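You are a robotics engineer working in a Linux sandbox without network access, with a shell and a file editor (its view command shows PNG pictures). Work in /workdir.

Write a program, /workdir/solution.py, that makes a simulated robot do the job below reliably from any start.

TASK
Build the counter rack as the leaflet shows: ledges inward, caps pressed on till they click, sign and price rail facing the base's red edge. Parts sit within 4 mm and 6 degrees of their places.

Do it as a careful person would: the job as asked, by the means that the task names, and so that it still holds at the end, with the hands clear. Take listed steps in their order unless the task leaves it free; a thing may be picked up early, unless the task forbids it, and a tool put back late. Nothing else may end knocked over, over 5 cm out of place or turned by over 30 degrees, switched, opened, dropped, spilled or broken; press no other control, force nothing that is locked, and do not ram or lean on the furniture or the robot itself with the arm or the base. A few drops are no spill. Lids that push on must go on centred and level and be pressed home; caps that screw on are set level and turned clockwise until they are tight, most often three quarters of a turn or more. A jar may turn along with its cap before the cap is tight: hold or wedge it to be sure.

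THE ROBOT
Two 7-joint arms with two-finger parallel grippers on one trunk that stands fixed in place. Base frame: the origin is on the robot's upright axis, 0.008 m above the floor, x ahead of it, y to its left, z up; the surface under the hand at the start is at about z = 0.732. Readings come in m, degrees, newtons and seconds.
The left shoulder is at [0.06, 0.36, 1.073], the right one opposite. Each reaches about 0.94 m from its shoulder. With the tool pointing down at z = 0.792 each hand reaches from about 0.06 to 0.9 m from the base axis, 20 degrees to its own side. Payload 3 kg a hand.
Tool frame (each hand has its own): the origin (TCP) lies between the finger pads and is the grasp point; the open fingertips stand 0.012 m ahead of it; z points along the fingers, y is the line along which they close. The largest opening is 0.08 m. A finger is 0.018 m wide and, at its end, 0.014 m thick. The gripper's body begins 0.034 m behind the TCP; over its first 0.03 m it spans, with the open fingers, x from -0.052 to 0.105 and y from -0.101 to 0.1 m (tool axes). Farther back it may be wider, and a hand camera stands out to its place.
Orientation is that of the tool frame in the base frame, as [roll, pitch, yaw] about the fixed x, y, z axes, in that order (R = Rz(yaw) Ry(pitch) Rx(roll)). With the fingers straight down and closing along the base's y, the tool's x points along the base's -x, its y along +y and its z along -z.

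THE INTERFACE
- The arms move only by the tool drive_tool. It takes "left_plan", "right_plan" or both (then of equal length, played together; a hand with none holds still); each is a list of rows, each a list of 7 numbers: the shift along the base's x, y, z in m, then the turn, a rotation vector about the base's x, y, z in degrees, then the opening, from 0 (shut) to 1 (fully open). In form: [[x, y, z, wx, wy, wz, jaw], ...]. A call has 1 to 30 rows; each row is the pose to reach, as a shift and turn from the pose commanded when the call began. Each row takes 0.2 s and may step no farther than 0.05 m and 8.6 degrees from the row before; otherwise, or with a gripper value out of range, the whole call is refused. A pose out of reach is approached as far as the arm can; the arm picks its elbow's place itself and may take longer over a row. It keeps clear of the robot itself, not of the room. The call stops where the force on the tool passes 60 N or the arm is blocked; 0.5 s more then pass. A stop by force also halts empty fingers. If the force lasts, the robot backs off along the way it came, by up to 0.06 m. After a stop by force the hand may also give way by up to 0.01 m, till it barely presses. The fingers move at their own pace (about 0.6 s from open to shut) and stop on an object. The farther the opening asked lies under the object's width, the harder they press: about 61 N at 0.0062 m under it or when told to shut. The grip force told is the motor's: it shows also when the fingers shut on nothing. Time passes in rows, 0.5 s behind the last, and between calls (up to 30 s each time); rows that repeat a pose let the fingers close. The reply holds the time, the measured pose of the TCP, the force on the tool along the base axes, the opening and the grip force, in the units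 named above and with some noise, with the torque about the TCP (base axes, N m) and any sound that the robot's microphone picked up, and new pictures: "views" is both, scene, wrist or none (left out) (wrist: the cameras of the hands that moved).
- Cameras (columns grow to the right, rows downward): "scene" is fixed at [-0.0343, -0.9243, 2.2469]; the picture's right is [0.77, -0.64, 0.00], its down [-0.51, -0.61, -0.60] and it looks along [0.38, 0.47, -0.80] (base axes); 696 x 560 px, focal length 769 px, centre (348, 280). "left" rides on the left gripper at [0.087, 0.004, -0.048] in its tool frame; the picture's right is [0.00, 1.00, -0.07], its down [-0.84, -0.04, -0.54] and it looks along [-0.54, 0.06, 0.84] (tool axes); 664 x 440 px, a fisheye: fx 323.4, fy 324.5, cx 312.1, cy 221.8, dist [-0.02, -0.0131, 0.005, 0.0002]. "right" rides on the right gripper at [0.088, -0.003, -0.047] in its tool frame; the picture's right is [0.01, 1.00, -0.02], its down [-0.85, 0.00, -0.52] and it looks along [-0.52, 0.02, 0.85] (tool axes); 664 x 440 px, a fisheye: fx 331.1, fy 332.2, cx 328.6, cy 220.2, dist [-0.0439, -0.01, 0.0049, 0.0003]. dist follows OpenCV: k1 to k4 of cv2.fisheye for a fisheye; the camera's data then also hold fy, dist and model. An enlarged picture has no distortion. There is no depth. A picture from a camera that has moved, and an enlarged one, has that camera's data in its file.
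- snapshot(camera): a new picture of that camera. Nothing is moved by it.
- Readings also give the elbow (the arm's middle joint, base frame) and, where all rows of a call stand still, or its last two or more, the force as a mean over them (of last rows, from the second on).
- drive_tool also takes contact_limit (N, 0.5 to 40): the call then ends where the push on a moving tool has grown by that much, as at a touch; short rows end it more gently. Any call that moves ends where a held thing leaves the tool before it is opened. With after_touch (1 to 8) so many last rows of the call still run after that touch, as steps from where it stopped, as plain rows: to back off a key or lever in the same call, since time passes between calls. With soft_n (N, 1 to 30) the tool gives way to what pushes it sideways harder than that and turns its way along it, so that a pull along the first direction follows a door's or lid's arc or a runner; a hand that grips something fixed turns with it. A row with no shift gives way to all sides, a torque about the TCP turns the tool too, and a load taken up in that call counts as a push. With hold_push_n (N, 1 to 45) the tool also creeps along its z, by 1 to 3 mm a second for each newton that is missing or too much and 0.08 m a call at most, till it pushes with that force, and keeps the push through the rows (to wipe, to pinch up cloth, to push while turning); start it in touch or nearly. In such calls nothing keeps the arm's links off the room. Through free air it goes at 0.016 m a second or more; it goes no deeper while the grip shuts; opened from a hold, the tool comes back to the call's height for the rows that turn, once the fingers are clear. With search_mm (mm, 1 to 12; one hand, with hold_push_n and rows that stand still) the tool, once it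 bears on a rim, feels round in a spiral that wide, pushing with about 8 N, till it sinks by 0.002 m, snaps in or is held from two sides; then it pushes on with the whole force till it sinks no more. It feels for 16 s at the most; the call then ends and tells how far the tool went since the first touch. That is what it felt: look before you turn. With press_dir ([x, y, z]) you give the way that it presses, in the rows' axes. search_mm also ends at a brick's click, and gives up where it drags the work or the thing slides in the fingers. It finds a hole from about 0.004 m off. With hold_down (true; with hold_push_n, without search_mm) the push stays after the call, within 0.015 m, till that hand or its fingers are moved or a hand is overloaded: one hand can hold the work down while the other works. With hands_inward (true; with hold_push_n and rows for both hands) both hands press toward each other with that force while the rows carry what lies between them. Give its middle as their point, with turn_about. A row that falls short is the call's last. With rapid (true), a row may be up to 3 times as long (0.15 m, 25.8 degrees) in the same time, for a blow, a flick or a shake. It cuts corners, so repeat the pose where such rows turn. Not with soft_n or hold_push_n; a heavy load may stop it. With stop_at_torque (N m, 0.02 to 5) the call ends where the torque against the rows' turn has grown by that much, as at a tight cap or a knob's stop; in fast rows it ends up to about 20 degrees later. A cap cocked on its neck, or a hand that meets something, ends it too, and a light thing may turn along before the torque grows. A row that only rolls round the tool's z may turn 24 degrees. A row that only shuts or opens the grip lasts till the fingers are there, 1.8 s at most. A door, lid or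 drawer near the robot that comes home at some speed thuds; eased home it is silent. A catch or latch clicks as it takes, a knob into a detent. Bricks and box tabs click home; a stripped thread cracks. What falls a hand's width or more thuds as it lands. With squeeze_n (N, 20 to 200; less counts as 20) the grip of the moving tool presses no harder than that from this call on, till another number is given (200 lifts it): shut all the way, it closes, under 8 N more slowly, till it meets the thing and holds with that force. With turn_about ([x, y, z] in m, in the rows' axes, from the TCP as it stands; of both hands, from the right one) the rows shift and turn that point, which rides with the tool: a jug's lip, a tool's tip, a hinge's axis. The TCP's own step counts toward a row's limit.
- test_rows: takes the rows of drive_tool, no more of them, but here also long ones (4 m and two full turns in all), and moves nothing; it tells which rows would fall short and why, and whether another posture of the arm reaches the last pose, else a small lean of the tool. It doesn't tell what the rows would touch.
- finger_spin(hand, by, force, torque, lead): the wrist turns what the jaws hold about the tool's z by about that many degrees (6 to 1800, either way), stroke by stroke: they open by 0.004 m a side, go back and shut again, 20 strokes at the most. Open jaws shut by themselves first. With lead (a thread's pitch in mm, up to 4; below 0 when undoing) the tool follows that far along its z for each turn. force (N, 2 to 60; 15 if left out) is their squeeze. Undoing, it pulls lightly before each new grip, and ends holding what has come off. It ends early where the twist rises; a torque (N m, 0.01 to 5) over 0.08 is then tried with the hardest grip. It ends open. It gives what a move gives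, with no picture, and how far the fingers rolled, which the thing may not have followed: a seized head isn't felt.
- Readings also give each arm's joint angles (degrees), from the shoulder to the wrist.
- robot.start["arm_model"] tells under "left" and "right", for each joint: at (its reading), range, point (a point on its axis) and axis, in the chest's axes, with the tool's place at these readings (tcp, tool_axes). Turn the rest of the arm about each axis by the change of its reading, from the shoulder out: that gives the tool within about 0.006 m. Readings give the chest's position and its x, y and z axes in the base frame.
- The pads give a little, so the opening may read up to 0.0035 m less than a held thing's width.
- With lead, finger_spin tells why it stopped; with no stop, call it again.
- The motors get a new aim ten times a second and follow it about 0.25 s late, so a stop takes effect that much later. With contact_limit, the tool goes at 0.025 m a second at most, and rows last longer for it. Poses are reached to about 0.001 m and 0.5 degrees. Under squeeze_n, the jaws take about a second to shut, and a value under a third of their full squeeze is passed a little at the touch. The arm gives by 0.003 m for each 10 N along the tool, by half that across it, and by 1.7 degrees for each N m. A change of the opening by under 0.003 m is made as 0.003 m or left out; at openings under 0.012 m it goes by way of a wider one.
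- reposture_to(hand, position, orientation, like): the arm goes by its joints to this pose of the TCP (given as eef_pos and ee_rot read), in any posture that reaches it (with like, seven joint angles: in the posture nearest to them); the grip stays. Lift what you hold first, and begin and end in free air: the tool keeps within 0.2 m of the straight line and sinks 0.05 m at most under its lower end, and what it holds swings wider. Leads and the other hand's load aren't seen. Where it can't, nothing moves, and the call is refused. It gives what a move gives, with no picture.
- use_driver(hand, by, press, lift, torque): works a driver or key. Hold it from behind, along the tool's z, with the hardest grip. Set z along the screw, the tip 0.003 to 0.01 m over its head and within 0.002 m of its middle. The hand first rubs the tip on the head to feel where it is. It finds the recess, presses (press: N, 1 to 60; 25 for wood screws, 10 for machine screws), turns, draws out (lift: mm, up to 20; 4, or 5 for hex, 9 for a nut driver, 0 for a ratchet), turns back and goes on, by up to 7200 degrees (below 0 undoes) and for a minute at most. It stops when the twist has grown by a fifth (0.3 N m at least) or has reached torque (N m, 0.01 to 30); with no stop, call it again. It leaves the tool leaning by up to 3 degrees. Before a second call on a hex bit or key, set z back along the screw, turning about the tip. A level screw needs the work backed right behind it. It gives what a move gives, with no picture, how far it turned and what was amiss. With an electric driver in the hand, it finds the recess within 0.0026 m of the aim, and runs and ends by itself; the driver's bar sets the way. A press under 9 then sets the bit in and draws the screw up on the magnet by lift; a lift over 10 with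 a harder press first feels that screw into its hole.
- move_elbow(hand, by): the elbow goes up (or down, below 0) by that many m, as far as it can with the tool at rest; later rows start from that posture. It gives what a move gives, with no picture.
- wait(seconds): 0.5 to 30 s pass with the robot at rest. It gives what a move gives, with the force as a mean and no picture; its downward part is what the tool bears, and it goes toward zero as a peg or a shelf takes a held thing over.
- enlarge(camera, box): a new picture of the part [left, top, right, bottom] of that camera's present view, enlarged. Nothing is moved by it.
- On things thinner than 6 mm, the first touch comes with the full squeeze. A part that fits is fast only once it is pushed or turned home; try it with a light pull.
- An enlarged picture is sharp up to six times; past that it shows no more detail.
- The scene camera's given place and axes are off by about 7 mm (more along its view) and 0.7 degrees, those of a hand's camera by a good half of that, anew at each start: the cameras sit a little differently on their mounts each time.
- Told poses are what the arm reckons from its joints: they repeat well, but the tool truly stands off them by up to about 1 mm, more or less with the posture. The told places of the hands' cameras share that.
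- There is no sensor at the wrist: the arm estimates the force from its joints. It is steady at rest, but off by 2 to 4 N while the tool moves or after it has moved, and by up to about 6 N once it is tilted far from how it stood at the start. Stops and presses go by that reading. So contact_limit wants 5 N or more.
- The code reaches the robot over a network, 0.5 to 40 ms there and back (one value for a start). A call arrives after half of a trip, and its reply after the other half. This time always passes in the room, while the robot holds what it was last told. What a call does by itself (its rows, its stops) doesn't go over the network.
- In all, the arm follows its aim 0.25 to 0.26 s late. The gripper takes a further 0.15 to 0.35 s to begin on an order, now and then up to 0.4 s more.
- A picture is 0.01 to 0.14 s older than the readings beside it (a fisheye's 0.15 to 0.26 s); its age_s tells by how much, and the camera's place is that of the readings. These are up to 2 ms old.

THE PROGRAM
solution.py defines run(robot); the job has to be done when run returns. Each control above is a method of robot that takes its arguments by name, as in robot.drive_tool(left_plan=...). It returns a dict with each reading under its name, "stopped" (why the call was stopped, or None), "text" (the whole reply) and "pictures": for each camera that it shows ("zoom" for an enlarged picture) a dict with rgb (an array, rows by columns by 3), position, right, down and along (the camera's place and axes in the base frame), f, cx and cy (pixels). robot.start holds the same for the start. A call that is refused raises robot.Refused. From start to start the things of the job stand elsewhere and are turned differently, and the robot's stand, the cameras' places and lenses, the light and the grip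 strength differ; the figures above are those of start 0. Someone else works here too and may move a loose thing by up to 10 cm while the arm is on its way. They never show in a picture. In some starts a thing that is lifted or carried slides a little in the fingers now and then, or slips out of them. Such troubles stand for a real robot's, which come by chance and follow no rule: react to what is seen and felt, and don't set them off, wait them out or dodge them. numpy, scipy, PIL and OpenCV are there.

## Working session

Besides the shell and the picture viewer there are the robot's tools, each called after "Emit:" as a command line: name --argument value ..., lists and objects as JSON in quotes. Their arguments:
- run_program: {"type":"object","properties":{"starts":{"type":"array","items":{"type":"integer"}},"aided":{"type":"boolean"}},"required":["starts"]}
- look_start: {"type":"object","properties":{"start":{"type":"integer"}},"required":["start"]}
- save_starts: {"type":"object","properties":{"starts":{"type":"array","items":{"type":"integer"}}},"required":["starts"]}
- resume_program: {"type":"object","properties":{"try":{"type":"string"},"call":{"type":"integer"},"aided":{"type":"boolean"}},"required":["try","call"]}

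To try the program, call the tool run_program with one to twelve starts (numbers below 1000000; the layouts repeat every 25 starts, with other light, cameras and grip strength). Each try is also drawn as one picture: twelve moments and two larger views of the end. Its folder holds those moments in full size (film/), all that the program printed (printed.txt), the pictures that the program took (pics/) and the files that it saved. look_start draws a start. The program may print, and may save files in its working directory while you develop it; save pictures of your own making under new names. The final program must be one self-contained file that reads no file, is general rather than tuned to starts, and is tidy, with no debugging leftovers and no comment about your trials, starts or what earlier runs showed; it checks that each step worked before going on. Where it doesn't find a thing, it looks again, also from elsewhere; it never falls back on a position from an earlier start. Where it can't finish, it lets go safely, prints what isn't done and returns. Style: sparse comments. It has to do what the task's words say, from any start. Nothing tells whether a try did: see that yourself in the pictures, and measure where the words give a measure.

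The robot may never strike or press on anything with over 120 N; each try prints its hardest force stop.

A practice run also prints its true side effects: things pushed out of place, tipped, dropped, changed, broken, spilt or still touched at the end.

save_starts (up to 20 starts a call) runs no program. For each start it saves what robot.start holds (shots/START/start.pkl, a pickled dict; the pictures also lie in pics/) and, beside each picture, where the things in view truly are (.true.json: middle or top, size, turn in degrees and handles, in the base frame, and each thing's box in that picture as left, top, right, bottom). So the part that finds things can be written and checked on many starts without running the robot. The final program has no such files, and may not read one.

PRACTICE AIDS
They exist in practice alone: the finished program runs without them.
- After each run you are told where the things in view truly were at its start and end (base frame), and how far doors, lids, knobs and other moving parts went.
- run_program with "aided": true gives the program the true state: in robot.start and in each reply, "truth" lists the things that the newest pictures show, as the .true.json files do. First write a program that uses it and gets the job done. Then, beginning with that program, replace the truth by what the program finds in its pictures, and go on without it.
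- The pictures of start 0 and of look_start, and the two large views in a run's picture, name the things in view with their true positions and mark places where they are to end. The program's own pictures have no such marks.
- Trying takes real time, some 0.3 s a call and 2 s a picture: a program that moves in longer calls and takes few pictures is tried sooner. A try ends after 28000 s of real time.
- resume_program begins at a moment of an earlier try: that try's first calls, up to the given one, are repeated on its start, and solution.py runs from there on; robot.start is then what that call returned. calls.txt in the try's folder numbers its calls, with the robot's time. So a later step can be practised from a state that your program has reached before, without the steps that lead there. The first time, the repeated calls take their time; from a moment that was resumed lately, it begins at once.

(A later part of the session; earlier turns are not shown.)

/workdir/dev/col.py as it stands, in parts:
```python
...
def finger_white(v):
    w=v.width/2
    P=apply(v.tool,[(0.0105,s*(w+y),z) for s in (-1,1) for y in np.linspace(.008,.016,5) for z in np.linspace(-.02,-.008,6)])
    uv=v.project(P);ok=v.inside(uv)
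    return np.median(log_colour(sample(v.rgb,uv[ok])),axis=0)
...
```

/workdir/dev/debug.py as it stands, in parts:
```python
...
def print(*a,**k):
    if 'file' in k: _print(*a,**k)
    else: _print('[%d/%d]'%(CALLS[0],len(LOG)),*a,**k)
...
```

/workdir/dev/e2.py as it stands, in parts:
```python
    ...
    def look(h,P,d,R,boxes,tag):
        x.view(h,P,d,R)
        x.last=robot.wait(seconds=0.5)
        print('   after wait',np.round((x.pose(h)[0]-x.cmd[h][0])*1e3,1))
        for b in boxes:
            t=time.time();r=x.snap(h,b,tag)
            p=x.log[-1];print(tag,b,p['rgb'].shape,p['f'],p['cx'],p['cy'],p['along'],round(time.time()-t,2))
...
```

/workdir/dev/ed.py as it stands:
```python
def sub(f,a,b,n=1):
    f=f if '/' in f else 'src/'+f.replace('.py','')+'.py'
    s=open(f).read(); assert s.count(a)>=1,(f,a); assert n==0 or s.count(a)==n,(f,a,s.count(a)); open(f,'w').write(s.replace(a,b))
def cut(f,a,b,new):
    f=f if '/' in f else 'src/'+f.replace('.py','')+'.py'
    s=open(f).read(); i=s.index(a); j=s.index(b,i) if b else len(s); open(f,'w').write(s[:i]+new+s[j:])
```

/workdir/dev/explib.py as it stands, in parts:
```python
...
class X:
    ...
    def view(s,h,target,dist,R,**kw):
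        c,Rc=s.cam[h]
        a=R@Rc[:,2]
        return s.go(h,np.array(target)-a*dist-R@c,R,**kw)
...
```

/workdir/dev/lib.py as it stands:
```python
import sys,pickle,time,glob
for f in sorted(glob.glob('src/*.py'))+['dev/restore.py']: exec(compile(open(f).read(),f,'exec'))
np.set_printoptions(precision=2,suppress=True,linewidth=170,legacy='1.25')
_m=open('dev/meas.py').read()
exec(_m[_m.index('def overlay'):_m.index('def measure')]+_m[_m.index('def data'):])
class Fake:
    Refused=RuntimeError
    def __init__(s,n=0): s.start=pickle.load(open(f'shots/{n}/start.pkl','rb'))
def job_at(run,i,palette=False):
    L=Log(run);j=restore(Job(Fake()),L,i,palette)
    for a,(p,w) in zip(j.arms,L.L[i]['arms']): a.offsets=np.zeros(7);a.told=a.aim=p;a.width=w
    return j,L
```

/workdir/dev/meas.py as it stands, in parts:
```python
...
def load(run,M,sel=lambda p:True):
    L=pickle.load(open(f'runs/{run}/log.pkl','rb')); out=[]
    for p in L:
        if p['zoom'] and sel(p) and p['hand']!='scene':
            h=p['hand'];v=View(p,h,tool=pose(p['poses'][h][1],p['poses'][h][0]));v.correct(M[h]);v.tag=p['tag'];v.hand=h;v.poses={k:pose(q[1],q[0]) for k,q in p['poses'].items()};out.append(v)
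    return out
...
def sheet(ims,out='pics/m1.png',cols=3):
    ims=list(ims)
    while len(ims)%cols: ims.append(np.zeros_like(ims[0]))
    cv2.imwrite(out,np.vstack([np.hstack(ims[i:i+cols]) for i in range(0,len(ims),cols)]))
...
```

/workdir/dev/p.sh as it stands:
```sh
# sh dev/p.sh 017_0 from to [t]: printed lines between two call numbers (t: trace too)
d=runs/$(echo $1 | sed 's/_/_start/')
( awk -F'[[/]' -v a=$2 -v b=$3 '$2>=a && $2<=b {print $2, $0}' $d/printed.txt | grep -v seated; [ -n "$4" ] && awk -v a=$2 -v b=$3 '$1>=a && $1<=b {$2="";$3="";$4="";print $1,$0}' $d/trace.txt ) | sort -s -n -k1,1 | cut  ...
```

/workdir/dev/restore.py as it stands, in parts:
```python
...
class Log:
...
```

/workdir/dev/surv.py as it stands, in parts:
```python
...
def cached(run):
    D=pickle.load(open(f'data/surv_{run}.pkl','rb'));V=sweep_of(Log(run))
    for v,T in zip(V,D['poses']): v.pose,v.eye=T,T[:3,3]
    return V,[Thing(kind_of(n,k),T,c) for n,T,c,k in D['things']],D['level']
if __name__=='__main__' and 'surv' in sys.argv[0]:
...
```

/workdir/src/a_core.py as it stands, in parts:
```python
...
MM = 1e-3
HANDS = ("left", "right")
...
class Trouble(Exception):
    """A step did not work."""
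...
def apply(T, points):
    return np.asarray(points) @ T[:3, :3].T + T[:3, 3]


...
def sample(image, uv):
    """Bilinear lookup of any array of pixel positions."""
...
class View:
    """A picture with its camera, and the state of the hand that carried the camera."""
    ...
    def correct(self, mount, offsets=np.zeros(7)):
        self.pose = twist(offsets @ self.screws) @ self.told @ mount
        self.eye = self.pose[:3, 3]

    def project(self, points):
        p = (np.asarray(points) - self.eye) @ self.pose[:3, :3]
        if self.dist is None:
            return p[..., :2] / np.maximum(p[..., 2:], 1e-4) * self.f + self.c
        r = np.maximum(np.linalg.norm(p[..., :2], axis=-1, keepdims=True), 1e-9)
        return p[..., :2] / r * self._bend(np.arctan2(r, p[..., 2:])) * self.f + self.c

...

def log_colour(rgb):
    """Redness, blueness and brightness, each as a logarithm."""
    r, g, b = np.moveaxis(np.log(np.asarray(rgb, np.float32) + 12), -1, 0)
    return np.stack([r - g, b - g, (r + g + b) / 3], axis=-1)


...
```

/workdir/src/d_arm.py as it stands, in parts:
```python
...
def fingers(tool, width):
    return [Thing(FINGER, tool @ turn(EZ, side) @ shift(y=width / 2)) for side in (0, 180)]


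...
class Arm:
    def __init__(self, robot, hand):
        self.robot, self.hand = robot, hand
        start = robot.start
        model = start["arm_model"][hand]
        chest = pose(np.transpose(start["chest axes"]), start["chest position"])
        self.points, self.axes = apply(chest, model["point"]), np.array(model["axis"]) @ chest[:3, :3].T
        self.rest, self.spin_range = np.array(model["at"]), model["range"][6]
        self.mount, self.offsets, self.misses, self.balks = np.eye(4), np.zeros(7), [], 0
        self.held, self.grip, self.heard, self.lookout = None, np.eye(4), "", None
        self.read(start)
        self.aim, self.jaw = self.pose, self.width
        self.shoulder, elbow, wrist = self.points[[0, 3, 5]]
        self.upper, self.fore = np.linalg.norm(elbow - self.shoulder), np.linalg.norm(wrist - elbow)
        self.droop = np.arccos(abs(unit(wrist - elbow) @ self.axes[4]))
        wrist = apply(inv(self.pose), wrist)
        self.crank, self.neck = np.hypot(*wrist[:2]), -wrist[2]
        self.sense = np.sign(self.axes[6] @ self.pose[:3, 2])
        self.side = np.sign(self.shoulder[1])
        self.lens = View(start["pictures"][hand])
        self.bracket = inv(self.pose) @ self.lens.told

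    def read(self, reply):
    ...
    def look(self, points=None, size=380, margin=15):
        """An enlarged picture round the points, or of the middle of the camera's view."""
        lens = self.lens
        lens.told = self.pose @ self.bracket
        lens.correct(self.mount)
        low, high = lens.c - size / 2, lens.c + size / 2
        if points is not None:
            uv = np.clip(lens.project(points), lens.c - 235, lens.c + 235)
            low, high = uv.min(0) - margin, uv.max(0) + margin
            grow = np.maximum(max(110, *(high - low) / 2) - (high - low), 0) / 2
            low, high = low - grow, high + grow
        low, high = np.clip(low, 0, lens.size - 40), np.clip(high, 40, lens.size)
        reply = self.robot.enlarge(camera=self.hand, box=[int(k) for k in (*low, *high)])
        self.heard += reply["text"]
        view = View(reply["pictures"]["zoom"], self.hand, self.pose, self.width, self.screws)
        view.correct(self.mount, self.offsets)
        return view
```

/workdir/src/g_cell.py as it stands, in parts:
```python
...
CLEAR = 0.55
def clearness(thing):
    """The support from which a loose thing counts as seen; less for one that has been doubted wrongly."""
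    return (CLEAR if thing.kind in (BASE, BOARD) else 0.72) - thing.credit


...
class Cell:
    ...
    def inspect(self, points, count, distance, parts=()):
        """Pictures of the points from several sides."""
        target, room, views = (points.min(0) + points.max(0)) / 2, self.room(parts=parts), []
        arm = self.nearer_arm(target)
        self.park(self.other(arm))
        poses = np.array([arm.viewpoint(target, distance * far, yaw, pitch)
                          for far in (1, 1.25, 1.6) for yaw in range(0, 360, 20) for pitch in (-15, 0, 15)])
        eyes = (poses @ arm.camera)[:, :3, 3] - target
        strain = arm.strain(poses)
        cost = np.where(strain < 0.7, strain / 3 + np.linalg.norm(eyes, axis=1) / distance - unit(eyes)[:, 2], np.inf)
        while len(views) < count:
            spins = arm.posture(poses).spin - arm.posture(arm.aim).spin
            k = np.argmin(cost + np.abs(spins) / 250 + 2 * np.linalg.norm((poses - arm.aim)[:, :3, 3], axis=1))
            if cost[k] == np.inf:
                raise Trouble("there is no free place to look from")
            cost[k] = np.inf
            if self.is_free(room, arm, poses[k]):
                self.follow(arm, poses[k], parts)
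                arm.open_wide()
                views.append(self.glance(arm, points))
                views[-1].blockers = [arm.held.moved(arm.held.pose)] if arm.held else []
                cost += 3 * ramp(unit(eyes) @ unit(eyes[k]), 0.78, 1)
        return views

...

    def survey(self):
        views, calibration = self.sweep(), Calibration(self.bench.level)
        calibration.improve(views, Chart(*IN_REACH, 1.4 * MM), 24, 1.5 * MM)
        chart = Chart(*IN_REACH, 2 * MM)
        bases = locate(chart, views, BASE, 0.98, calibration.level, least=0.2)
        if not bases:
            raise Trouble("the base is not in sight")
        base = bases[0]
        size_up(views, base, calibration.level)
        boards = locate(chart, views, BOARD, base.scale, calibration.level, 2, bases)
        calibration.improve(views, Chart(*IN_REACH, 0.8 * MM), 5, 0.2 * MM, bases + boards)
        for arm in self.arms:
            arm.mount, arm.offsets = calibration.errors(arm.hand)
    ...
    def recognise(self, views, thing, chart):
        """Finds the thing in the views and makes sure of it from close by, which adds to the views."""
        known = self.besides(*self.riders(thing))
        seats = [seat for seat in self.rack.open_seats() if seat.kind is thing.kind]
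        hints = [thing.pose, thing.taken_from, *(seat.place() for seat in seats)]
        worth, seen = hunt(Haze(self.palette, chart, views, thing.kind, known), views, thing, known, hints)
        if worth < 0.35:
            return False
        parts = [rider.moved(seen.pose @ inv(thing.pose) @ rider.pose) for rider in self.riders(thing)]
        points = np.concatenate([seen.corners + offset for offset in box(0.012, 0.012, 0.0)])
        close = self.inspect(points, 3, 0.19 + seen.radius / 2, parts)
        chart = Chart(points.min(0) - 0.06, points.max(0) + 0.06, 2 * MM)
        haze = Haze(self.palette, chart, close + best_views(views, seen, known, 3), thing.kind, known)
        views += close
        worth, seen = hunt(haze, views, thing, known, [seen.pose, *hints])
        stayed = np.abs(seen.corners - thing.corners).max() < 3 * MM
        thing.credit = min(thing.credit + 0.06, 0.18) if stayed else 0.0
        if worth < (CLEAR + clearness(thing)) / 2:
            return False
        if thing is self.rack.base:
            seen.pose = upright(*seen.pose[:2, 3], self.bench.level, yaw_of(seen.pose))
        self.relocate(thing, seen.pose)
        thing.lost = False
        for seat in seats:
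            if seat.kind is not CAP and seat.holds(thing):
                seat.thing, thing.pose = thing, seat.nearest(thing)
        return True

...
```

```bash
cd /workdir && export OMP_NUM_THREADS=1; sed -i 's/return V,\[Thing(kind_of(n,k),T,c) for/return V,[Thing(kind_of(n,k),T if np.isscalar(c) else T@turn(EY,10),np.max(c)) for/' dev/surv.py; time python3 dev/col.py $(cat data/surveys.txt)
```

```text
          finger      leaflet     bench       wood        board       base        short beam  sign        cap         post       
0        l  0.04 -0.14  0.06 -0.12  0.30 -0.25  0.28 -0.26  0.25 -0.64  1.18 -0.42  0.54 -0.68  0.12 -0.66  0.10 -0.11   nan   nan
0        r  0.06 -0.16  0.07 -0.14  0.33 -0.27  0.31 -0.27  0.27 -0.67  1.10 -0.38  0.54 -0.74  0.19 -0.76  0.09 -0.12  0.13 -0.25
26       l  0.05 -0.16  0.10 -0.10  0.28 -0.36  0.28 -0.37  0.30 -0.35  1.10 -0.38  0.48 -0.79  0.22 -1.14  0.06 -0.07   nan   nan
26       r -0.01 -0.06  0.04 -0.06  0.23 -0.33  0.22 -0.33  0.27 -0.35  1.20 -0.44  0.47 -0.89  0.16 -0.80  0.00 -0.03 -0.02 -0.10
4        l  0.07 -0.11  0.11 -0.10  0.36 -0.43  0.35 -0.44  0.28 -0.32  1.24 -0.04  0.70 -0.88  0.23 -1.18  0.11 -0.06  0.09 -0.19
4        r  0.05 -0.07  0.09 -0.08  0.34 -0.42  0.34 -0.44  0.24 -0.31  1.22 -0.04  0.73 -1.13  0.22 -1.02  0.07 -0.02  0.03 -0.18
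9        l  0.09 -0.03  0.08 -0.03  0.23 -0.75  0.24 -0.76  0.29 -0.34  1.06 -0.40  0.52 -0.74  0.18 -1.23  0.10  0.01   nan   nan
9        r  0.11 -0.03  0.12 -0.06  0.26 -0.76  0.27 -0.77  0.32 -0.37  1.11 -0.46  0.57 -0.83  0.19 -1.23  0.13  0.03  0.14 -0.09
110      l  0.09 -0.04  0.12 -0.02  0.18 -0.56  0.19 -0.55  0.25 -0.30  0.89 -0.25  0.63 -0.54  0.27 -0.81  0.08 -0.02   nan   nan
110      r  0.09 -0.04  0.12 -0.03  0.20 -0.57  0.20 -0.56  0.26 -0.31  0.88 -0.25  0.62 -0.53  0.27 -0.73  0.10 -0.04  0.09 -0.12
111      l  0.08 -0.10  0.03 -0.07  0.24 -0.43  0.26 -0.43  0.30 -0.43  1.13  0.06  0.60 -0.59  0.22 -0.74  0.12 -0.05   nan   nan
111      r  0.08 -0.12  0.02 -0.07  0.25 -0.40  0.26 -0.42  0.27 -0.40  0.90  0.04  0.54 -0.64  0.19 -0.65  0.08 -0.03  0.06 -0.24
129      l  0.04 -0.06  0.07 -0.08  0.17 -0.55  0.18 -0.55  0.29 -0.34  1.01  0.12  0.59 -0.86  0.22 -1.17  0.06 -0.02   nan   nan
129      r -0.02  0.01  0.02 -0.04  0.11 -0.52  0.11 -0.54  0.24 -0.33  0.98  0.15  0.58 -0.93  0.16 -1.04 -0.03  0.00 -0.03 -0.11
132      l  0.04 -0.12  0.05 -0.07  0.22 -0.66  0.23 -0.66  0.26 -0.41  0.91 -0.42  0.39 -0.85  0.14 -1.19  0.06 -0.06   nan   nan
132      r -0.00 -0.04  0.03 -0.05  0.19 -0.61  0.19 -0.62  0.21 -0.37  0.86 -0.39  0.42 -1.10  0.13 -1.09  0.00 -0.03  0.02 -0.17
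133      l  0.01 -0.11  0.05 -0.07  0.10 -0.50  0.11 -0.49  0.28 -0.31  1.04 -0.25  0.41 -0.97  0.18 -1.07  0.03 -0.07   nan   nan
133      r  0.02 -0.11  0.05 -0.09  0.11 -0.51  0.11 -0.50  0.29 -0.34  1.05 -0.27  0.55 -1.80  0.17 -1.07  0.04 -0.07  0.10 -0.15
134      l  0.05 -0.17  0.05 -0.14  0.27 -0.34  0.28 -0.37  0.28 -0.38  1.12  0.03  0.53 -0.64  0.24 -0.91  0.06 -0.09   nan   nan
134      r  0.03 -0.13  0.04 -0.17  0.26 -0.36  0.26 -0.37  0.29 -0.44  1.30  0.02  0.56 -0.74  0.24 -0.94  0.05 -0.13  0.05 -0.18
152      l  0.12 -0.15  0.15 -0.19  0.37 -0.21  0.34 -0.21  0.32 -0.25  1.02  0.09  0.55 -0.91  0.32 -0.73  0.14 -0.12   nan   nan
152      r  0.06 -0.10  0.08 -0.15  0.31 -0.17  0.31 -0.18  0.26 -0.22  0.99  0.13  0.51 -1.27  0.24 -0.58  0.07 -0.08  0.05 -0.16
156      l  0.01 -0.21  0.03 -0.16  0.29 -0.29  0.25 -0.30  0.22 -0.41  1.14  0.09  0.57 -0.94  0.16 -0.95  0.03 -0.15   nan   nan
156      r -0.02 -0.17  0.01 -0.16  0.28 -0.27  0.27 -0.28  0.20 -0.40  1.17  0.11  0.59 -1.39  0.15 -0.80  0.01 -0.14 -0.02 -0.26
157      l  0.04 -0.10  0.06 -0.12  0.37 -0.21  0.35 -0.23  0.25 -0.38  1.04  0.03  0.46 -0.60  0.23 -0.80  0.06 -0.06   nan   nan
157      r  0.08 -0.09  0.11 -0.12  0.41 -0.20  0.41 -0.22  0.28 -0.39  1.04  0.00  0.52 -0.83  0.27 -0.76  0.10 -0.05  0.09 -0.17
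176      l  0.08 -0.15  0.12 -0.13  0.41 -0.30  0.40 -0.33  0.35 -0.37  0.98 -0.06  0.69 -0.65  0.37 -0.93  0.12 -0.06   nan   nan
176      r  0.05 -0.06  0.09 -0.11  0.38 -0.28  0.38 -0.29  0.33 -0.37  1.12 -0.05  0.72 -0.75  0.32 -0.95  0.06 -0.02  0.04 -0.16
84       l -0.03 -0.05  0.18 -0.29  0.16 -0.25  0.18 -0.30  0.17 -0.36  0.92 -0.03  0.37 -0.74  0.10 -0.86  0.00  0.00   nan   nan
84       r -0.04 -0.07  0.12 -0.30  0.17 -0.26  0.18 -0.29  0.15 -0.39  0.89 -0.06  0.37 -0.84  0.08 -0.71 -0.02 -0.02 -0.04 -0.16
17       l  0.07 -0.14  0.10 -0.14  0.19 -0.77  0.20 -0.72  0.26 -0.45  1.19  0.06  0.56 -1.26  0.23 -0.93  0.09 -0.10   nan   nan
17       r  0.05 -0.10  0.08 -0.11  0.17 -0.74  0.17 -0.76  0.23 -0.41  1.17  0.09  0.58 -1.62  0.20 -0.82  0.06 -0.04  0.04 -0.19
21       l  0.04 -0.14  0.08 -0.16  0.32 -0.28  0.31 -0.30  0.24 -0.32  0.88 -0.13  0.52 -0.58  0.22 -0.82  0.06 -0.09   nan   nan
21       r  0.01 -0.12  0.04 -0.15  0.29 -0.27  0.29 -0.29  0.19 -0.31  0.82 -0.12  0.54 -0.73  0.19 -0.64  0.01 -0.09 -0.03 -0.23
22       l  0.08 -0.06  0.11 -0.05  0.25 -0.34  0.25 -0.34  0.25 -0.24  0.90 -0.17  0.60 -0.36  0.24 -1.40  0.08  0.00   nan   nan
22       r  0.06  0.02  0.10 -0.01  0.24 -0.28  0.24 -0.28  0.25 -0.23  0.88 -0.14  0.61 -0.30   nan   nan  0.08  0.03  0.06 -0.05
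303      l  0.02 -0.21  0.04 -0.24  0.10 -0.51  0.11 -0.49  0.21 -0.40  1.14  0.10  0.58 -0.57  0.14 -1.27  0.03 -0.10   nan   nan
303      r -0.03 -0.12  0.01 -0.22  0.08 -0.50  0.08 -0.50  0.17 -0.41  1.18  0.11  0.65 -0.60  0.11 -1.04  0.00 -0.11 -0.01 -0.27
304      l  0.05 -0.21  0.08 -0.21  0.17 -0.76  0.16 -0.57  0.20 -0.55  0.84 -0.50  0.52 -1.11  0.20 -1.03  0.06 -0.18   nan   nan
304      r  0.02 -0.12  0.07 -0.14  0.16 -0.71  0.16 -0.69  0.19 -0.50  0.86 -0.46  0.53 -1.17  0.16 -0.84  0.05 -0.08  0.01 -0.19
305      l  0.03 -0.17  0.04 -0.16  0.32 -0.44  0.25 -0.45  0.23 -0.48  0.97 -0.06  0.49 -1.10  0.16 -1.00  0.07 -0.11   nan   nan
305      r -0.02 -0.14  0.00 -0.15  0.29 -0.43  0.28 -0.44  0.19 -0.49  0.93 -0.05  0.47 -1.41   nan   nan  0.02 -0.09 -0.02 -0.22
307      l -0.01 -0.11  0.01 -0.07  0.24 -0.57  0.23 -0.58  0.20 -0.25  0.95 -0.26  0.43 -0.97  0.17 -1.19  0.01 -0.05   nan   nan
307      r -0.01 -0.08  0.02 -0.09  0.24 -0.58  0.24 -0.59  0.22 -0.29  1.05 -0.34  0.47 -1.27  0.18 -1.22  0.00 -0.05  0.01 -0.18
312      l  0.05 -0.11  0.09 -0.08  0.20 -0.41  0.22 -0.42  0.26 -0.28  1.05 -1.03  0.54 -0.78   nan   nan  0.09 -0.07   nan   nan
312      r  0.14 -0.13  0.17 -0.14  0.28 -0.47  0.27 -0.45  0.35 -0.35  1.00 -1.10  0.62 -1.08   nan   nan  0.16 -0.11  0.11 -0.27
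315      l -0.30  0.08 -0.26  0.07 -0.16 -0.28  0.22 -0.28 -0.02 -0.14  0.61 -0.30  0.29 -1.16 -0.13 -0.96 -0.26  0.11   nan   nan
315      r  0.01 -0.09  0.05 -0.11  0.16 -0.46  0.16 -0.46  0.28 -0.33  0.88 -0.46  0.56 -1.27  0.16 -1.13  0.04 -0.05  0.03 -0.16
real	0m10.370s
user	0m9.459s
sys	0m0.667s
```

```bash
cd /workdir && export OMP_NUM_THREADS=1; cat > dev/t.py <<'E'
exec(open('dev/col.py').read())
for run in ('044_315','043_312','041_303'):
    L=Log(run)
    for h in HANDS:
        W=[]
        for i,e in enumerate(L.L):
            if e['view']['hand']==h and 'sweep' in e['by']:
                v=L.view(i);W.append((i,*finger_white(v)))
        print(run,h);print(np.array(W).T)
ims=[]
for n in sorted(map(int,os.listdir('shots'))):
    R=Fake(n);row=[]
    for h in HANDS:
        a=Arm(R,h);v=View(R.start['pictures'][h],h,a.pose,a.width);row.append(finger_white(v))
        if n in(1000,1001,1002):
            im=v.rgb[...,::-1].copy();w=a.width/2
            for u in v.project(apply(v.tool,[(0.0105,s*(w+y),z) for s in (-1,1) for y in np.linspace(.008,.016,5) for z in np.linspace(-.02,-.008,6)])): cv2.circle(im,tuple(np.int32(u)),1,(0,0,255),-1)
            ims.append(im)
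    print(n,*row,a.width)
sheet(ims,cols=2)
E
python3 dev/t.py
```

```text
044_315 left
[[ 0.    1.    2.    3.    4.    5.    6.    7.    8.    9.  ]
 [-0.3  -0.29 -0.29 -0.28 -0.3  -0.3  -0.3  -0.29 -0.3  -0.3 ]
 [ 0.07  0.08  0.08  0.07  0.07  0.08  0.08  0.02  0.06  0.11]
 [ 5.01  5.19  5.06  5.23  5.43  5.17  5.37  4.91  5.16  5.31]]
044_315 right
[[10.   11.   12.   13.   14.   15.   16.   17.   18.   19.  ]
 [ 0.01  0.02  0.02  0.    0.01  0.01  0.02  0.01  0.03  0.03]
 [-0.09 -0.12 -0.09 -0.07 -0.05 -0.08 -0.17 -0.18 -0.14 -0.09]
 [ 5.03  5.09  5.06  5.31  5.43  5.14  4.88  4.85  4.94  5.25]]
043_312 left
[[ 0.    1.    2.    3.    4.    5.    6.    7.    8.    9.  ]
 [ 0.05  0.05  0.05  0.06  0.04  0.04  0.04  0.05  0.05  0.06]
 [-0.11 -0.13 -0.12 -0.11 -0.07 -0.11 -0.1  -0.18 -0.12 -0.1 ]
 [ 5.05  5.06  4.97  5.16  5.33  5.06  5.1   5.05  5.09  5.06]]
043_312 right
[[10.   11.   12.   13.   14.   15.   16.   17.   18.   19.  ]
 [ 0.13  0.14  0.14  0.14  0.    0.14  0.14  0.15  0.15  0.14]
 [-0.13 -0.16 -0.14 -0.13 -0.09 -0.13 -0.12 -0.22 -0.12 -0.14]
 [ 5.3   5.26  5.28  5.34  5.56  5.28  5.4   5.17  5.36  5.41]]
041_303 left
[[ 0.    1.    2.    3.    4.    5.    6.    7.    8.    9.  ]
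 [ 0.02  0.01  0.02  0.03  0.    0.01  0.02  0.02  0.02  0.01]
 [-0.22 -0.17 -0.22 -0.21 -0.15 -0.2  -0.2  -0.28 -0.23 -0.16]
 [ 5.    5.13  4.98  5.09  5.52  5.06  5.38  5.03  5.2   5.26]]
041_303 right
[[10.   11.   12.   13.   14.   15.   16.   17.   18.   19.  ]
 [-0.02 -0.01 -0.01 -0.05 -0.03 -0.04 -0.03  0.01 -0.03 -0.01]
 [-0.12 -0.18 -0.15 -0.11 -0.12 -0.11 -0.11 -0.25 -0.09 -0.17]
 [ 4.9   4.84  4.85  5.08  5.23  4.99  5.15  4.82  5.1   5.16]]
0 [-0.02 -0.18  5.03] [ 0.   -0.18  5.12] 0.08
1 [-0.05 -0.21  5.04] [-0.01 -0.03  4.98] 0.0799
2 [ 0.03 -0.21  4.91] [ 0.12 -0.11  4.97] 0.0799
3 [ 0.02 -0.11  4.92] [ 0.09 -0.09  4.96] 0.08
4 [ 0.04 -0.15  4.99] [-0.04 -0.17  4.92] 0.0801
5 [ 0.06 -0.2   4.91] [ 0.01 -0.05  5.  ] 0.08
6 [ 0.15 -0.12  4.69] [ 0.16 -0.11  5.07] 0.0801
7 [ 0.   -0.21  5.09] [ 0.03 -0.12  5.19] 0.0799
8 [ 0.03 -0.11  5.2 ] [ 0.06 -0.1   5.05] 0.0799
9 [-0.01 -0.11  5.06] [ 0.06 -0.11  4.86] 0.0799
10 [ 0.04 -0.13  5.08] [ 0.07 -0.1   5.15] 0.0801
11 [ 0.07 -0.19  5.11] [ 0.05 -0.15  5.12] 0.0801
33 [ 0.07 -0.25  4.95] [ 0.01 -0.14  5.3 ] 0.0801
100 [ 0.06 -0.13  4.66] [ 0.03 -0.11  4.75] 0.08
101 [-0.08 -0.13  4.95] [-0.04 -0.01  4.98] 0.0799
102 [-0.01 -0.11  4.67] [ 0.09 -0.17  4.85] 0.0801
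103 [ 0.08 -0.13  4.93] [ 0.04 -0.09  5.05] 0.0802
104 [ 0.01 -0.12  5.14] [ 0.04 -0.17  4.99] 0.08
105 [ 0.06 -0.2   4.93] [-0.05 -0.14  5.02] 0.0801
106 [ 0.07 -0.13  4.91] [ 0.06 -0.12  4.98] 0.08
107 [-0.01 -0.12  4.82] [-0.01 -0.07  4.82] 0.08
108 [ 0.04 -0.22  4.99] [ 0.02 -0.13  5.03] 0.08
109 [ 0.04 -0.03  4.92] [ 0.04 -0.04  5.04] 0.08
110 [-0.01 -0.22  4.74] [ 0.07 -0.15  5.06] 0.08
111 [ 0.12 -0.12  5.17] [ 0.07 -0.13  4.98] 0.0799
125 [ 0.13 -0.16  4.93] [ 0.11 -0.09  4.86] 0.08
126 [-0.02 -0.15  4.74] [0.05 0.01 5.04] 0.0801
127 [-0.02 -0.18  5.02] [ 0.06 -0.07  4.77] 0.0799
128 [ 0.01 -0.11  4.81] [-0.04 -0.16  4.97] 0.08
129 [ 0.07 -0.07  4.74] [-0.04 -0.09  4.81] 0.0799
130 [ 0.04 -0.03  4.97] [ 0.1  -0.07  4.97] 0.0799
131 [ 0.02 -0.22  4.95] [ 0.06 -0.14  4.99] 0.08
132 [ 0.04 -0.14  5.04] [-0.06 -0.11  5.12] 0.08
133 [ 0.02 -0.14  4.77] [ 0.07 -0.06  4.72] 0.0799
134 [ 0.03 -0.09  4.79] [ 0.   -0.15  4.9 ] 0.08
135 [ 0.12 -0.16  4.92] [ 0.08 -0.09  4.99] 0.0801
136 [ 0.06 -0.1   5.01] [ 0.04 -0.15  4.94] 0.0801
150 [ 0.04 -0.08  5.16] [ 0.03 -0.12  4.89] 0.08
151 [ 0.07 -0.18  5.07] [ 0.07 -0.18  4.82] 0.08
152 [ 0.02 -0.15  5.03] [-0.02 -0.14  4.87] 0.0799
153 [ 0.02 -0.11  4.83] [-0.05 -0.12  5.03] 0.08
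154 [-0.05 -0.1   5.14] [ 0.04 -0.05  5.16] 0.0799
155 [ 0.01 -0.06  4.99] [ 0.01 -0.12  4.98] 0.0799
156 [ 0.07 -0.16  5.03] [ 0.1  -0.11  5.06] 0.0799
157 [-0.03 -0.23  5.03] [ 0.11 -0.13  4.93] 0.0801
158 [ 0.04 -0.12  4.84] [ 0.09 -0.19  5.08] 0.0801
159 [-0.05 -0.2   4.87] [ 0.02 -0.15  4.96] 0.08
160 [-0.05 -0.12  4.81] [-0.04 -0.05  4.91] 0.08
161 [ 0.02 -0.09  4.99] [ 0.04 -0.19  4.81] 0.08
175 [ 0.07 -0.12  4.95] [ 0.02 -0.22  4.94] 0.0801
176 [ 0.08 -0.09  4.73] [ 0.   -0.05  4.93] 0.0801
177 [-0.06 -0.12  5.02] [ 0.01 -0.13  4.88] 0.08
301 [ 0.01 -0.16  4.88] [ 0.05 -0.12  5.06] 0.08
302 [ 0.08 -0.14  4.91] [ 0.14 -0.05  4.99] 0.0799
1000 [-0.02 -0.17  4.84] [ 0.08 -0.08  4.98] 0.08
1001 [ 0.11 -0.13  4.89] [ 0.05 -0.09  5.01] 0.08
1002 [ 0.07 -0.12  4.72] [ 0.1  -0.1   4.85] 0.08
1003 [ 0.04 -0.13  4.9 ] [ 0.03 -0.16  5.17] 0.0799
1004 [ 0.09 -0.14  5.09] [-0.04 -0.14  5.05] 0.0799
1005 [ 0.03 -0.19  4.85] [-0.01 -0.13  4.94] 0.08
1006 [ 0.08 -0.1   5.23] [ 0.02 -0.09  5.09] 0.0801
1007 [ 0.1  -0.2   4.88] [ 0.06 -0.18  4.73] 0.0801
1008 [ 0.02 -0.1   5.05] [-0.01 -0.16  4.78] 0.0799
1009 [ 0.01 -0.13  5.02] [ 0.05 -0.01  5.02] 0.08
1010 [ 0.05 -0.15  4.9 ] [-0.01 -0.09  5.02] 0.0799
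1011 [-0.02 -0.1   4.85] [ 0.02 -0.    5.1 ] 0.0801
1012 [ 0.12 -0.07  4.81] [ 0.16 -0.06  4.79] 0.08
1013 [ 0.13 -0.1   5.25] [ 0.08 -0.12  5.07] 0.08
1014 [ 0.09 -0.09  4.88] [ 0.   -0.15  4.85] 0.0799
1015 [ 0.04 -0.11  5.12] [ 0.1  -0.1   5.12] 0.08
1016 [-0.02 -0.19  5.02] [ 0.12 -0.12  4.95] 0.08
1017 [-0.02 -0.22  4.68] [ 0.05 -0.22  4.71] 0.0801
1018 [ 0.   -0.11  5.11] [ 0.08 -0.1   4.93] 0.0799
1019 [ 0.   -0.14  5.14] [ 0.06 -0.11  4.94] 0.08
```

Emit:
save_starts --starts '[315,312,303,304,305,307,84,17,21,22,26,1020,1021,1022,1023,1024,1040,1065,1090,1115]'

```text
shots/315: start.pkl, pics/000_scene.true.json, pics/000_right.true.json, pics/000_left.true.json
shots/312: start.pkl, pics/000_scene.true.json, pics/000_right.true.json, pics/000_left.true.json
shots/303: start.pkl, pics/000_scene.true.json, pics/000_right.true.json, pics/000_left.true.json
shots/304: start.pkl, pics/000_scene.true.json, pics/000_right.true.json, pics/000_left.true.json
shots/305: start.pkl, pics/000_scene.true.json, pics/000_right.true.json, pics/000_left.true.json
shots/307: start.pkl, pics/000_scene.true.json, pics/000_right.true.json, pics/000_left.true.json
shots/84: start.pkl, pics/000_scene.true.json, pics/000_right.true.json, pics/000_left.true.json
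shots/17: start.pkl, pics/000_scene.true.json, pics/000_right.true.json, pics/000_left.true.json
shots/21: start.pkl, pics/000_scene.true.json, pics/000_right.true.json, pics/000_left.true.json
shots/22: start.pkl, pics/000_scene.true.json, pics/000_right.true.json, pics/000_left.true.json
shots/26: start.pkl, pics/000_scene.true.json, pics/000_right.true.json, pics/000_left.true.json
shots/1020: start.pkl, pics/000_scene.true.json, pics/000_right.true.json, pics/000_left.true.json
shots/1021: start.pkl, pics/000_scene.true.json, pics/000_right.true.json, pics/000_left.true.json
shots/1022: start.pkl, pics/000_scene.true.json, pics/000_right.true.json, pics/000_left.true.json
shots/1023: start.pkl, pics/000_scene.true.json, pics/000_right.true.json, pics/000_left.true.json
shots/1024: start.pkl, pics/000_scene.true.json, pics/000_right.true.json, pics/000_left.true.json
shots/1040: start.pkl, pics/000_scene.true.json, pics/000_right.true.json, pics/000_left.true.json
shots/1065: start.pkl, pics/000_scene.true.json, pics/000_right.true.json, pics/000_left.true.json
shots/1090: start.pkl, pics/000_scene.true.json, pics/000_right.true.json, pics/000_left.true.json
shots/1115: start.pkl, pics/000_scene.true.json, pics/000_right.true.json, pics/000_left.true.json
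```

```bash
cd /workdir && export OMP_NUM_THREADS=1; cat > dev/t.py <<'E'
exec(open('dev/col.py').read())
ims=[];D=pickle.load(open('data/cols.pkl','rb'))
for r in D:
    n=int(r[4:])
    R=Fake(n);row=[]
    for h in HANDS:
        a=Arm(R,h);v=View(R.start['pictures'][h],h,a.pose,a.width);row.append(finger_white(v));row.append(D[r][h]['finger'])
        if n in(315,110):
            im=v.rgb[...,::-1].copy();w=a.width/2
            for u in v.project(apply(v.tool,[(0.0105,s*(w+y),z) for s in (-1,1) for y in np.linspace(.008,.016,5) for z in np.linspace(-.02,-.008,6)])): cv2.circle(im,tuple(np.int32(u)),1,(0,0,255),-1)
            ims.append(im)
    print(n,*row,a.width)
sheet(ims,cols=2)
E
python3 dev/t.py
```

```text
0 [-0.02 -0.18  5.03] [ 0.04 -0.14  5.17] [ 0.   -0.18  5.12] [ 0.06 -0.16  5.21] 0.08
26 [ 0.   -0.24  4.63] [ 0.05 -0.16  4.81] [ 0.   -0.17  4.76] [-0.01 -0.06  5.05] 0.0799
4 [ 0.04 -0.15  4.99] [ 0.07 -0.11  5.01] [-0.04 -0.17  4.92] [ 0.05 -0.07  5.09] 0.0801
9 [-0.01 -0.11  5.06] [ 0.09 -0.03  5.2 ] [ 0.06 -0.11  4.86] [ 0.11 -0.03  5.26] 0.0799
110 [-0.01 -0.22  4.74] [ 0.09 -0.04  5.13] [ 0.07 -0.15  5.06] [ 0.09 -0.04  5.19] 0.08
111 [ 0.12 -0.12  5.17] [ 0.08 -0.1   5.22] [ 0.07 -0.13  4.98] [ 0.08 -0.12  5.05] 0.0799
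129 [ 0.07 -0.07  4.74] [ 0.04 -0.06  5.04] [-0.04 -0.09  4.81] [-0.02  0.01  5.15] 0.0799
132 [ 0.04 -0.14  5.04] [ 0.04 -0.12  5.21] [-0.06 -0.11  5.12] [-0.   -0.04  5.28] 0.08
133 [ 0.02 -0.14  4.77] [ 0.01 -0.11  4.92] [ 0.07 -0.06  4.72] [ 0.02 -0.11  4.99] 0.0799
134 [ 0.03 -0.09  4.79] [ 0.05 -0.17  4.7 ] [ 0.   -0.15  4.9 ] [ 0.03 -0.13  5.04] 0.08
152 [ 0.02 -0.15  5.03] [ 0.12 -0.15  5.09] [-0.02 -0.14  4.87] [ 0.06 -0.1   5.23] 0.0799
156 [ 0.07 -0.16  5.03] [ 0.01 -0.21  5.16] [ 0.1  -0.11  5.06] [-0.02 -0.17  5.11] 0.0799
157 [-0.03 -0.23  5.03] [ 0.04 -0.1   5.18] [ 0.11 -0.13  4.93] [ 0.08 -0.09  5.1 ] 0.0801
176 [ 0.08 -0.09  4.73] [ 0.08 -0.15  4.75] [ 0.   -0.05  4.93] [ 0.05 -0.06  5.23] 0.0801
84 [0.04 0.01 5.15] [-0.03 -0.05  5.43] [ 0.03 -0.07  5.15] [-0.04 -0.07  5.27] 0.0799
17 [ 0.08 -0.13  5.09] [ 0.07 -0.14  5.12] [ 0.05 -0.01  5.07] [ 0.05 -0.1   5.23] 0.08
21 [ 0.03 -0.19  4.71] [ 0.04 -0.14  5.05] [-0.02 -0.17  4.93] [ 0.01 -0.12  5.13] 0.0799
22 [-0.03 -0.13  4.93] [ 0.08 -0.06  5.08] [ 0.   -0.1   4.82] [0.06 0.02 4.97] 0.08
303 [ 0.08 -0.22  5.08] [ 0.02 -0.21  5.11] [ 0.02 -0.27  4.76] [-0.03 -0.12  5.04] 0.08
304 [ 0.11 -0.19  4.9 ] [ 0.05 -0.21  5.09] [ 0.   -0.09  4.98] [ 0.02 -0.12  5.21] 0.08
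305 [ 0.1  -0.13  4.96] [ 0.03 -0.17  5.04] [ 0.05 -0.07  5.01] [-0.02 -0.14  5.18] 0.08
307 [ 0.07 -0.13  4.78] [-0.01 -0.11  4.86] [ 0.05 -0.03  5.02] [-0.01 -0.08  5.19] 0.08
312 [ 0.05 -0.12  5.02] [ 0.05 -0.11  5.06] [ 0.11 -0.2   5.25] [ 0.14 -0.13  5.32] 0.0799
315 [-0.33  0.07  4.9 ] [-0.3   0.08  5.18] [ 0.03 -0.11  4.89] [ 0.01 -0.09  5.08] 0.08
```

View /workdir/pics/m1.png

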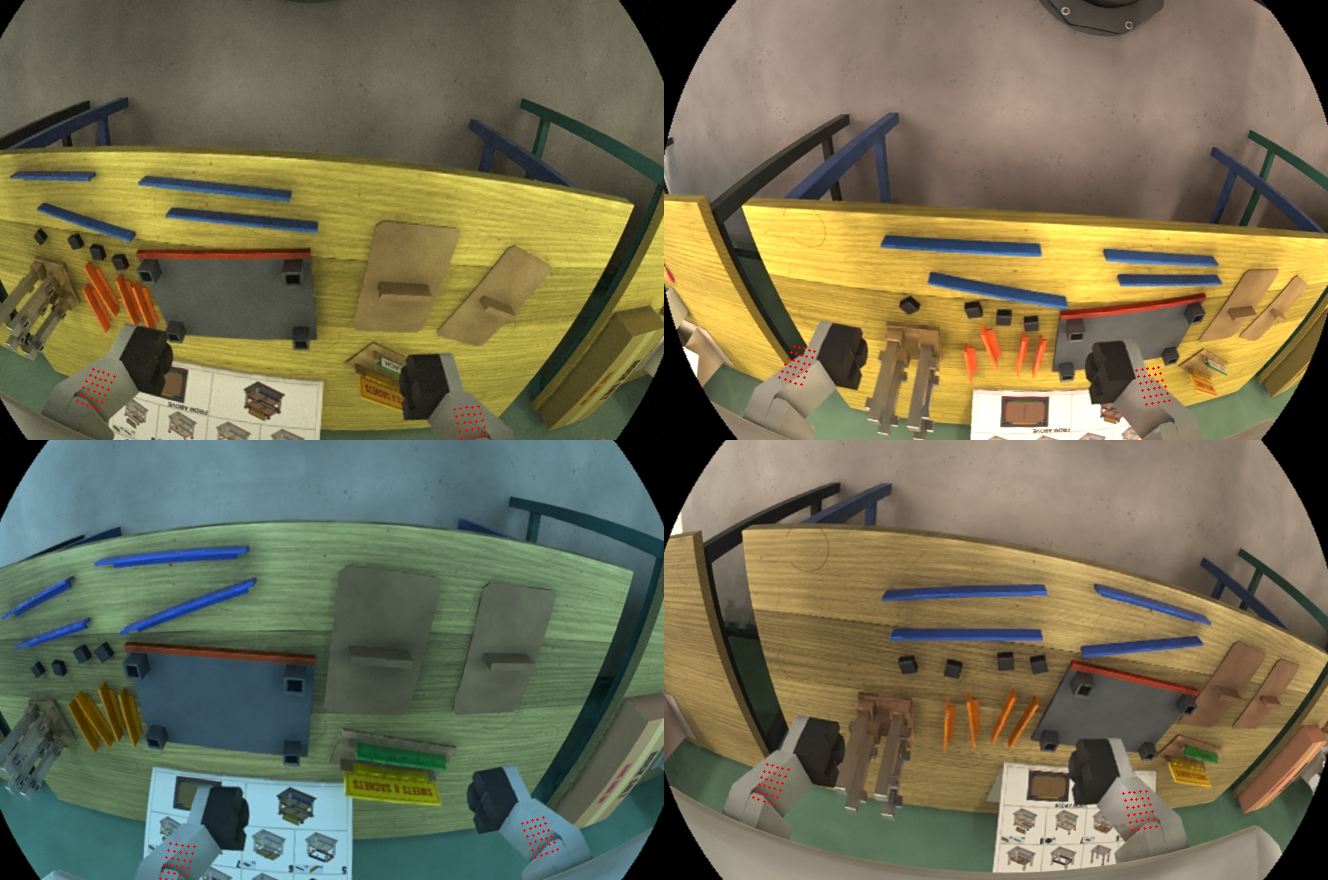

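```bash
cd /workdir && export OMP_NUM_THREADS=1; cp -r src data/src_bak10; cat > dev/t.py <<'E'
exec(open('dev/ed.py').read())
sub('a_core','''def log_colour(rgb):''','''def white_balance(view):
    """Gains that take out the camera's colour cast, going by the off-white of its gripper's fingers."""
    spots = [(0.0105, side * (view.width / 2 + y * MM), z * MM)
             for side in (-1, 1) for y in range(9, 16) for z in range(-20, -7)]
    white = np.median(sample(view.rgb, view.project(apply(view.tool, spots))), axis=0) + 1
    return np.array([1.04, 1.0, 0.88]) * white[1] / white


def log_colour(rgb):''')
sub('d_arm','''        self.lens = View(start["pictures"][hand])
''','''        self.lens, self.gains = View(start["pictures"][hand]), np.ones(3)
''')
sub('d_arm','''        view.correct(self.mount, self.offsets)
        return view''','''        view.rgb = cv2.transform(view.rgb, np.diag(self.gains))
        view.correct(self.mount, self.offsets)
        return view''')
sub('g_cell','''    def survey(self):
''','''    def survey(self):
        for arm in self.arms:
            arm.gains = arm.gains * white_balance(arm.look())
            print('gains',arm.gains)  #D
''')
sub('g_cell','''        """Pictures of the points from several sides."""''','''        """Pictures of the points from several sides, as far as there are free places to look from."""''')
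sub('g_cell','''        while len(views) < count:
''','''        while len(views) < count and cost.min() < np.inf:
''')
sub('g_cell','''            if cost[k] == np.inf:
                raise Trouble("there is no free place to look from")
''','')
sub('g_cell','''        if worth < (CLEAR + clearness(thing)) / 2:''','''        if len(close) < 2 or worth < (CLEAR + clearness(thing)) / 2:''')
E
python3 dev/t.py; W=170 sh dev/p.sh 044_318 330 700 | grep -v "jogged\|   leg\|track\|grip" | head -120
```

```text
[342/69]    costs [[2.5, 2.6], [3.0, 2.7], [2.5, 2.6], [4.9, 4.8]]
[342/69] take short beam right [ 0.71 -0.47  0.75] 0 [-36.27   0.    27.85] [-0.34  0.   -0.94]
[350/70]    confirm short beam 0.97 [ 0.03 -0.42] 0.05
[353/70]    width 3.6 4.8
[354/70] mount lower right beam right
[355/70] Setback: a short beam slipped out of the fingers
[375/74]    hunt short beam 0.96 -0.08 [ 0.68 -0.41  0.74] 91 low -0.1
[386/77]    hunt short beam 0.83 0.13 [ 0.68 -0.41  0.74] 90 low 0.0
[386/77]    confirm long beam 0.89 [-0.23 -0.3 ] 0.01
[386/77]    confirm long beam 0.97 [ 1.34 -3.15] 1.18
[386/77]    confirm long beam 0.93 [ 0.3  -0.19] 0.04
[386/77]    confirm long beam 0.9 [-0.29  0.37] 0.07
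[386/77]    confirm short beam 0.94 [0.4  0.16] 0.04
[386/77]    confirm short beam 0.91 [-0.11  0.35] 0.18
[386/77]    confirm short beam 0.87 [-0.53  0.3 ] 0.15
[386/77]    confirm cap 0.95 [-0.5  -0.07] 0.41
[386/77]    confirm cap 0.98 [-0.25  0.21] 0.0
[386/77]    confirm cap 0.97 [0.41 0.15] 0.06
[386/77]    confirm cap 0.96 [-0.34 -0.31] 0.46
[386/77]    confirm sign 0.95 [ 0.07 -0.16] 0.05
[401/81]    rack 0.79 [0.2  0.02] 0.17
[401/81]    costs [[99, 99]]
[401/81]    costs [[99.0, 99.0], [3.0, 2.7], [5.5, 2.6], [8.0, 5.0]]
[401/81] take short beam right [ 0.72 -0.5   0.75] 0 [36.27  0.   27.85] [ 0.34 -0.   -0.94]
[407/82]    confirm short beam 0.97 [-0.38 -0.12] 0.06
[410/82]    width 3.6 4.8
[411/82] mount lower right beam right
[446/90]    costs [[99]]
[446/90]    costs [[99.0], [2.7], [5.0]]
[446/90] take short beam right [ 0.77 -0.26  0.75] 0 [-36.27   0.    27.85] [-0.34  0.   -0.94]
[450/91]    confirm short beam 0.97 [-0.27 -0.13] 0.11
[453/91]    width 3.6 4.8
[454/91] mount lower left beam right
[484/99]    costs [[1.5, 1.4], [1.4, 1.4], [3.4, 3.6], [1.4, 1.4]]
[484/99] take long beam right [ 0.64 -0.28  0.75] 0 [-19.7    0.    24.43] [-0.5   0.   -0.87]
[491/100]    confirm long beam 0.97 [0.65 0.42] 0.0
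[494/100]    width 4.0 4.8
[495/100] mount lower front beam right
[519/108]    costs [[1.4], [3.4], [1.4]]
[519/108] take long beam right [ 0.67 -0.44  0.75] 0 [19.7   0.   24.43] [ 0.5  -0.   -0.87]
[524/109]    confirm long beam 0.97 [-0.13  0.11] 0.03
[527/109]    width 4.0 4.8
[528/109] mount lower rear beam right
[534/111]    slid 0.63 0.93 [0.21 0.42]
[556/117]    costs [[0.0], [0.0]]
[556/117] take board left [0.64 0.26 0.74] 0 [ 0.    0.   28.27] [ 0.  0. -1.]
[564/118]    confirm board 0.9 [ 0.05 -0.02] 0.03
[567/118]    width 11.2 11.6
[568/118] mount lower board left
[611/128]    costs [[99, 99]]
[611/128]    costs [[99.0, 99.0], [0.7, 0.7]]
[611/128] take short beam right [ 0.82 -0.21  0.75] 0 [-18.37   0.    20.53] [ 0.  0. -1.]
[621/129]    confirm short beam 0.97 [-0.1  -0.52] 0.04
[624/129]    width 4.0 4.8
[625/129] mount upper left beam right
[649/135]    costs [[99]]
[649/135]    costs [[99]]
[649/135] rake short beam [  5.18 -19.32   0.  ] [ 0.68 -0.41  0.76] [-0.17  0.62 -0.77] [-0.2   0.74  0.64] 4.8
[657/136]    confirm short beam 0.87 [-0.12  0.07] 0.04
[663/137]    confirm short beam 0.89 [-5.13 19.24] 0.0
[663/137] Setback: a short beam stands otherwise than it seemed
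[683/141]    rack 0.79 [ 0.18 -0.36] 0.08
[683/141]    costs [[99]]
[683/141]    costs [[99]]
[683/141] rake short beam [  5.18 -19.32   0.  ] [ 0.68 -0.41  0.76] [-0.13  0.48 -0.87] [ 0.22 -0.84 -0.5 ] 4.5
[687/142]    confirm short beam 0.87 [-0.22 -0.76] 0.03
[696/143]    confirm short beam 0.89 [-5.09 19.24] 0.06
[696/143] Setback: a short beam stands otherwise than it seemed
```

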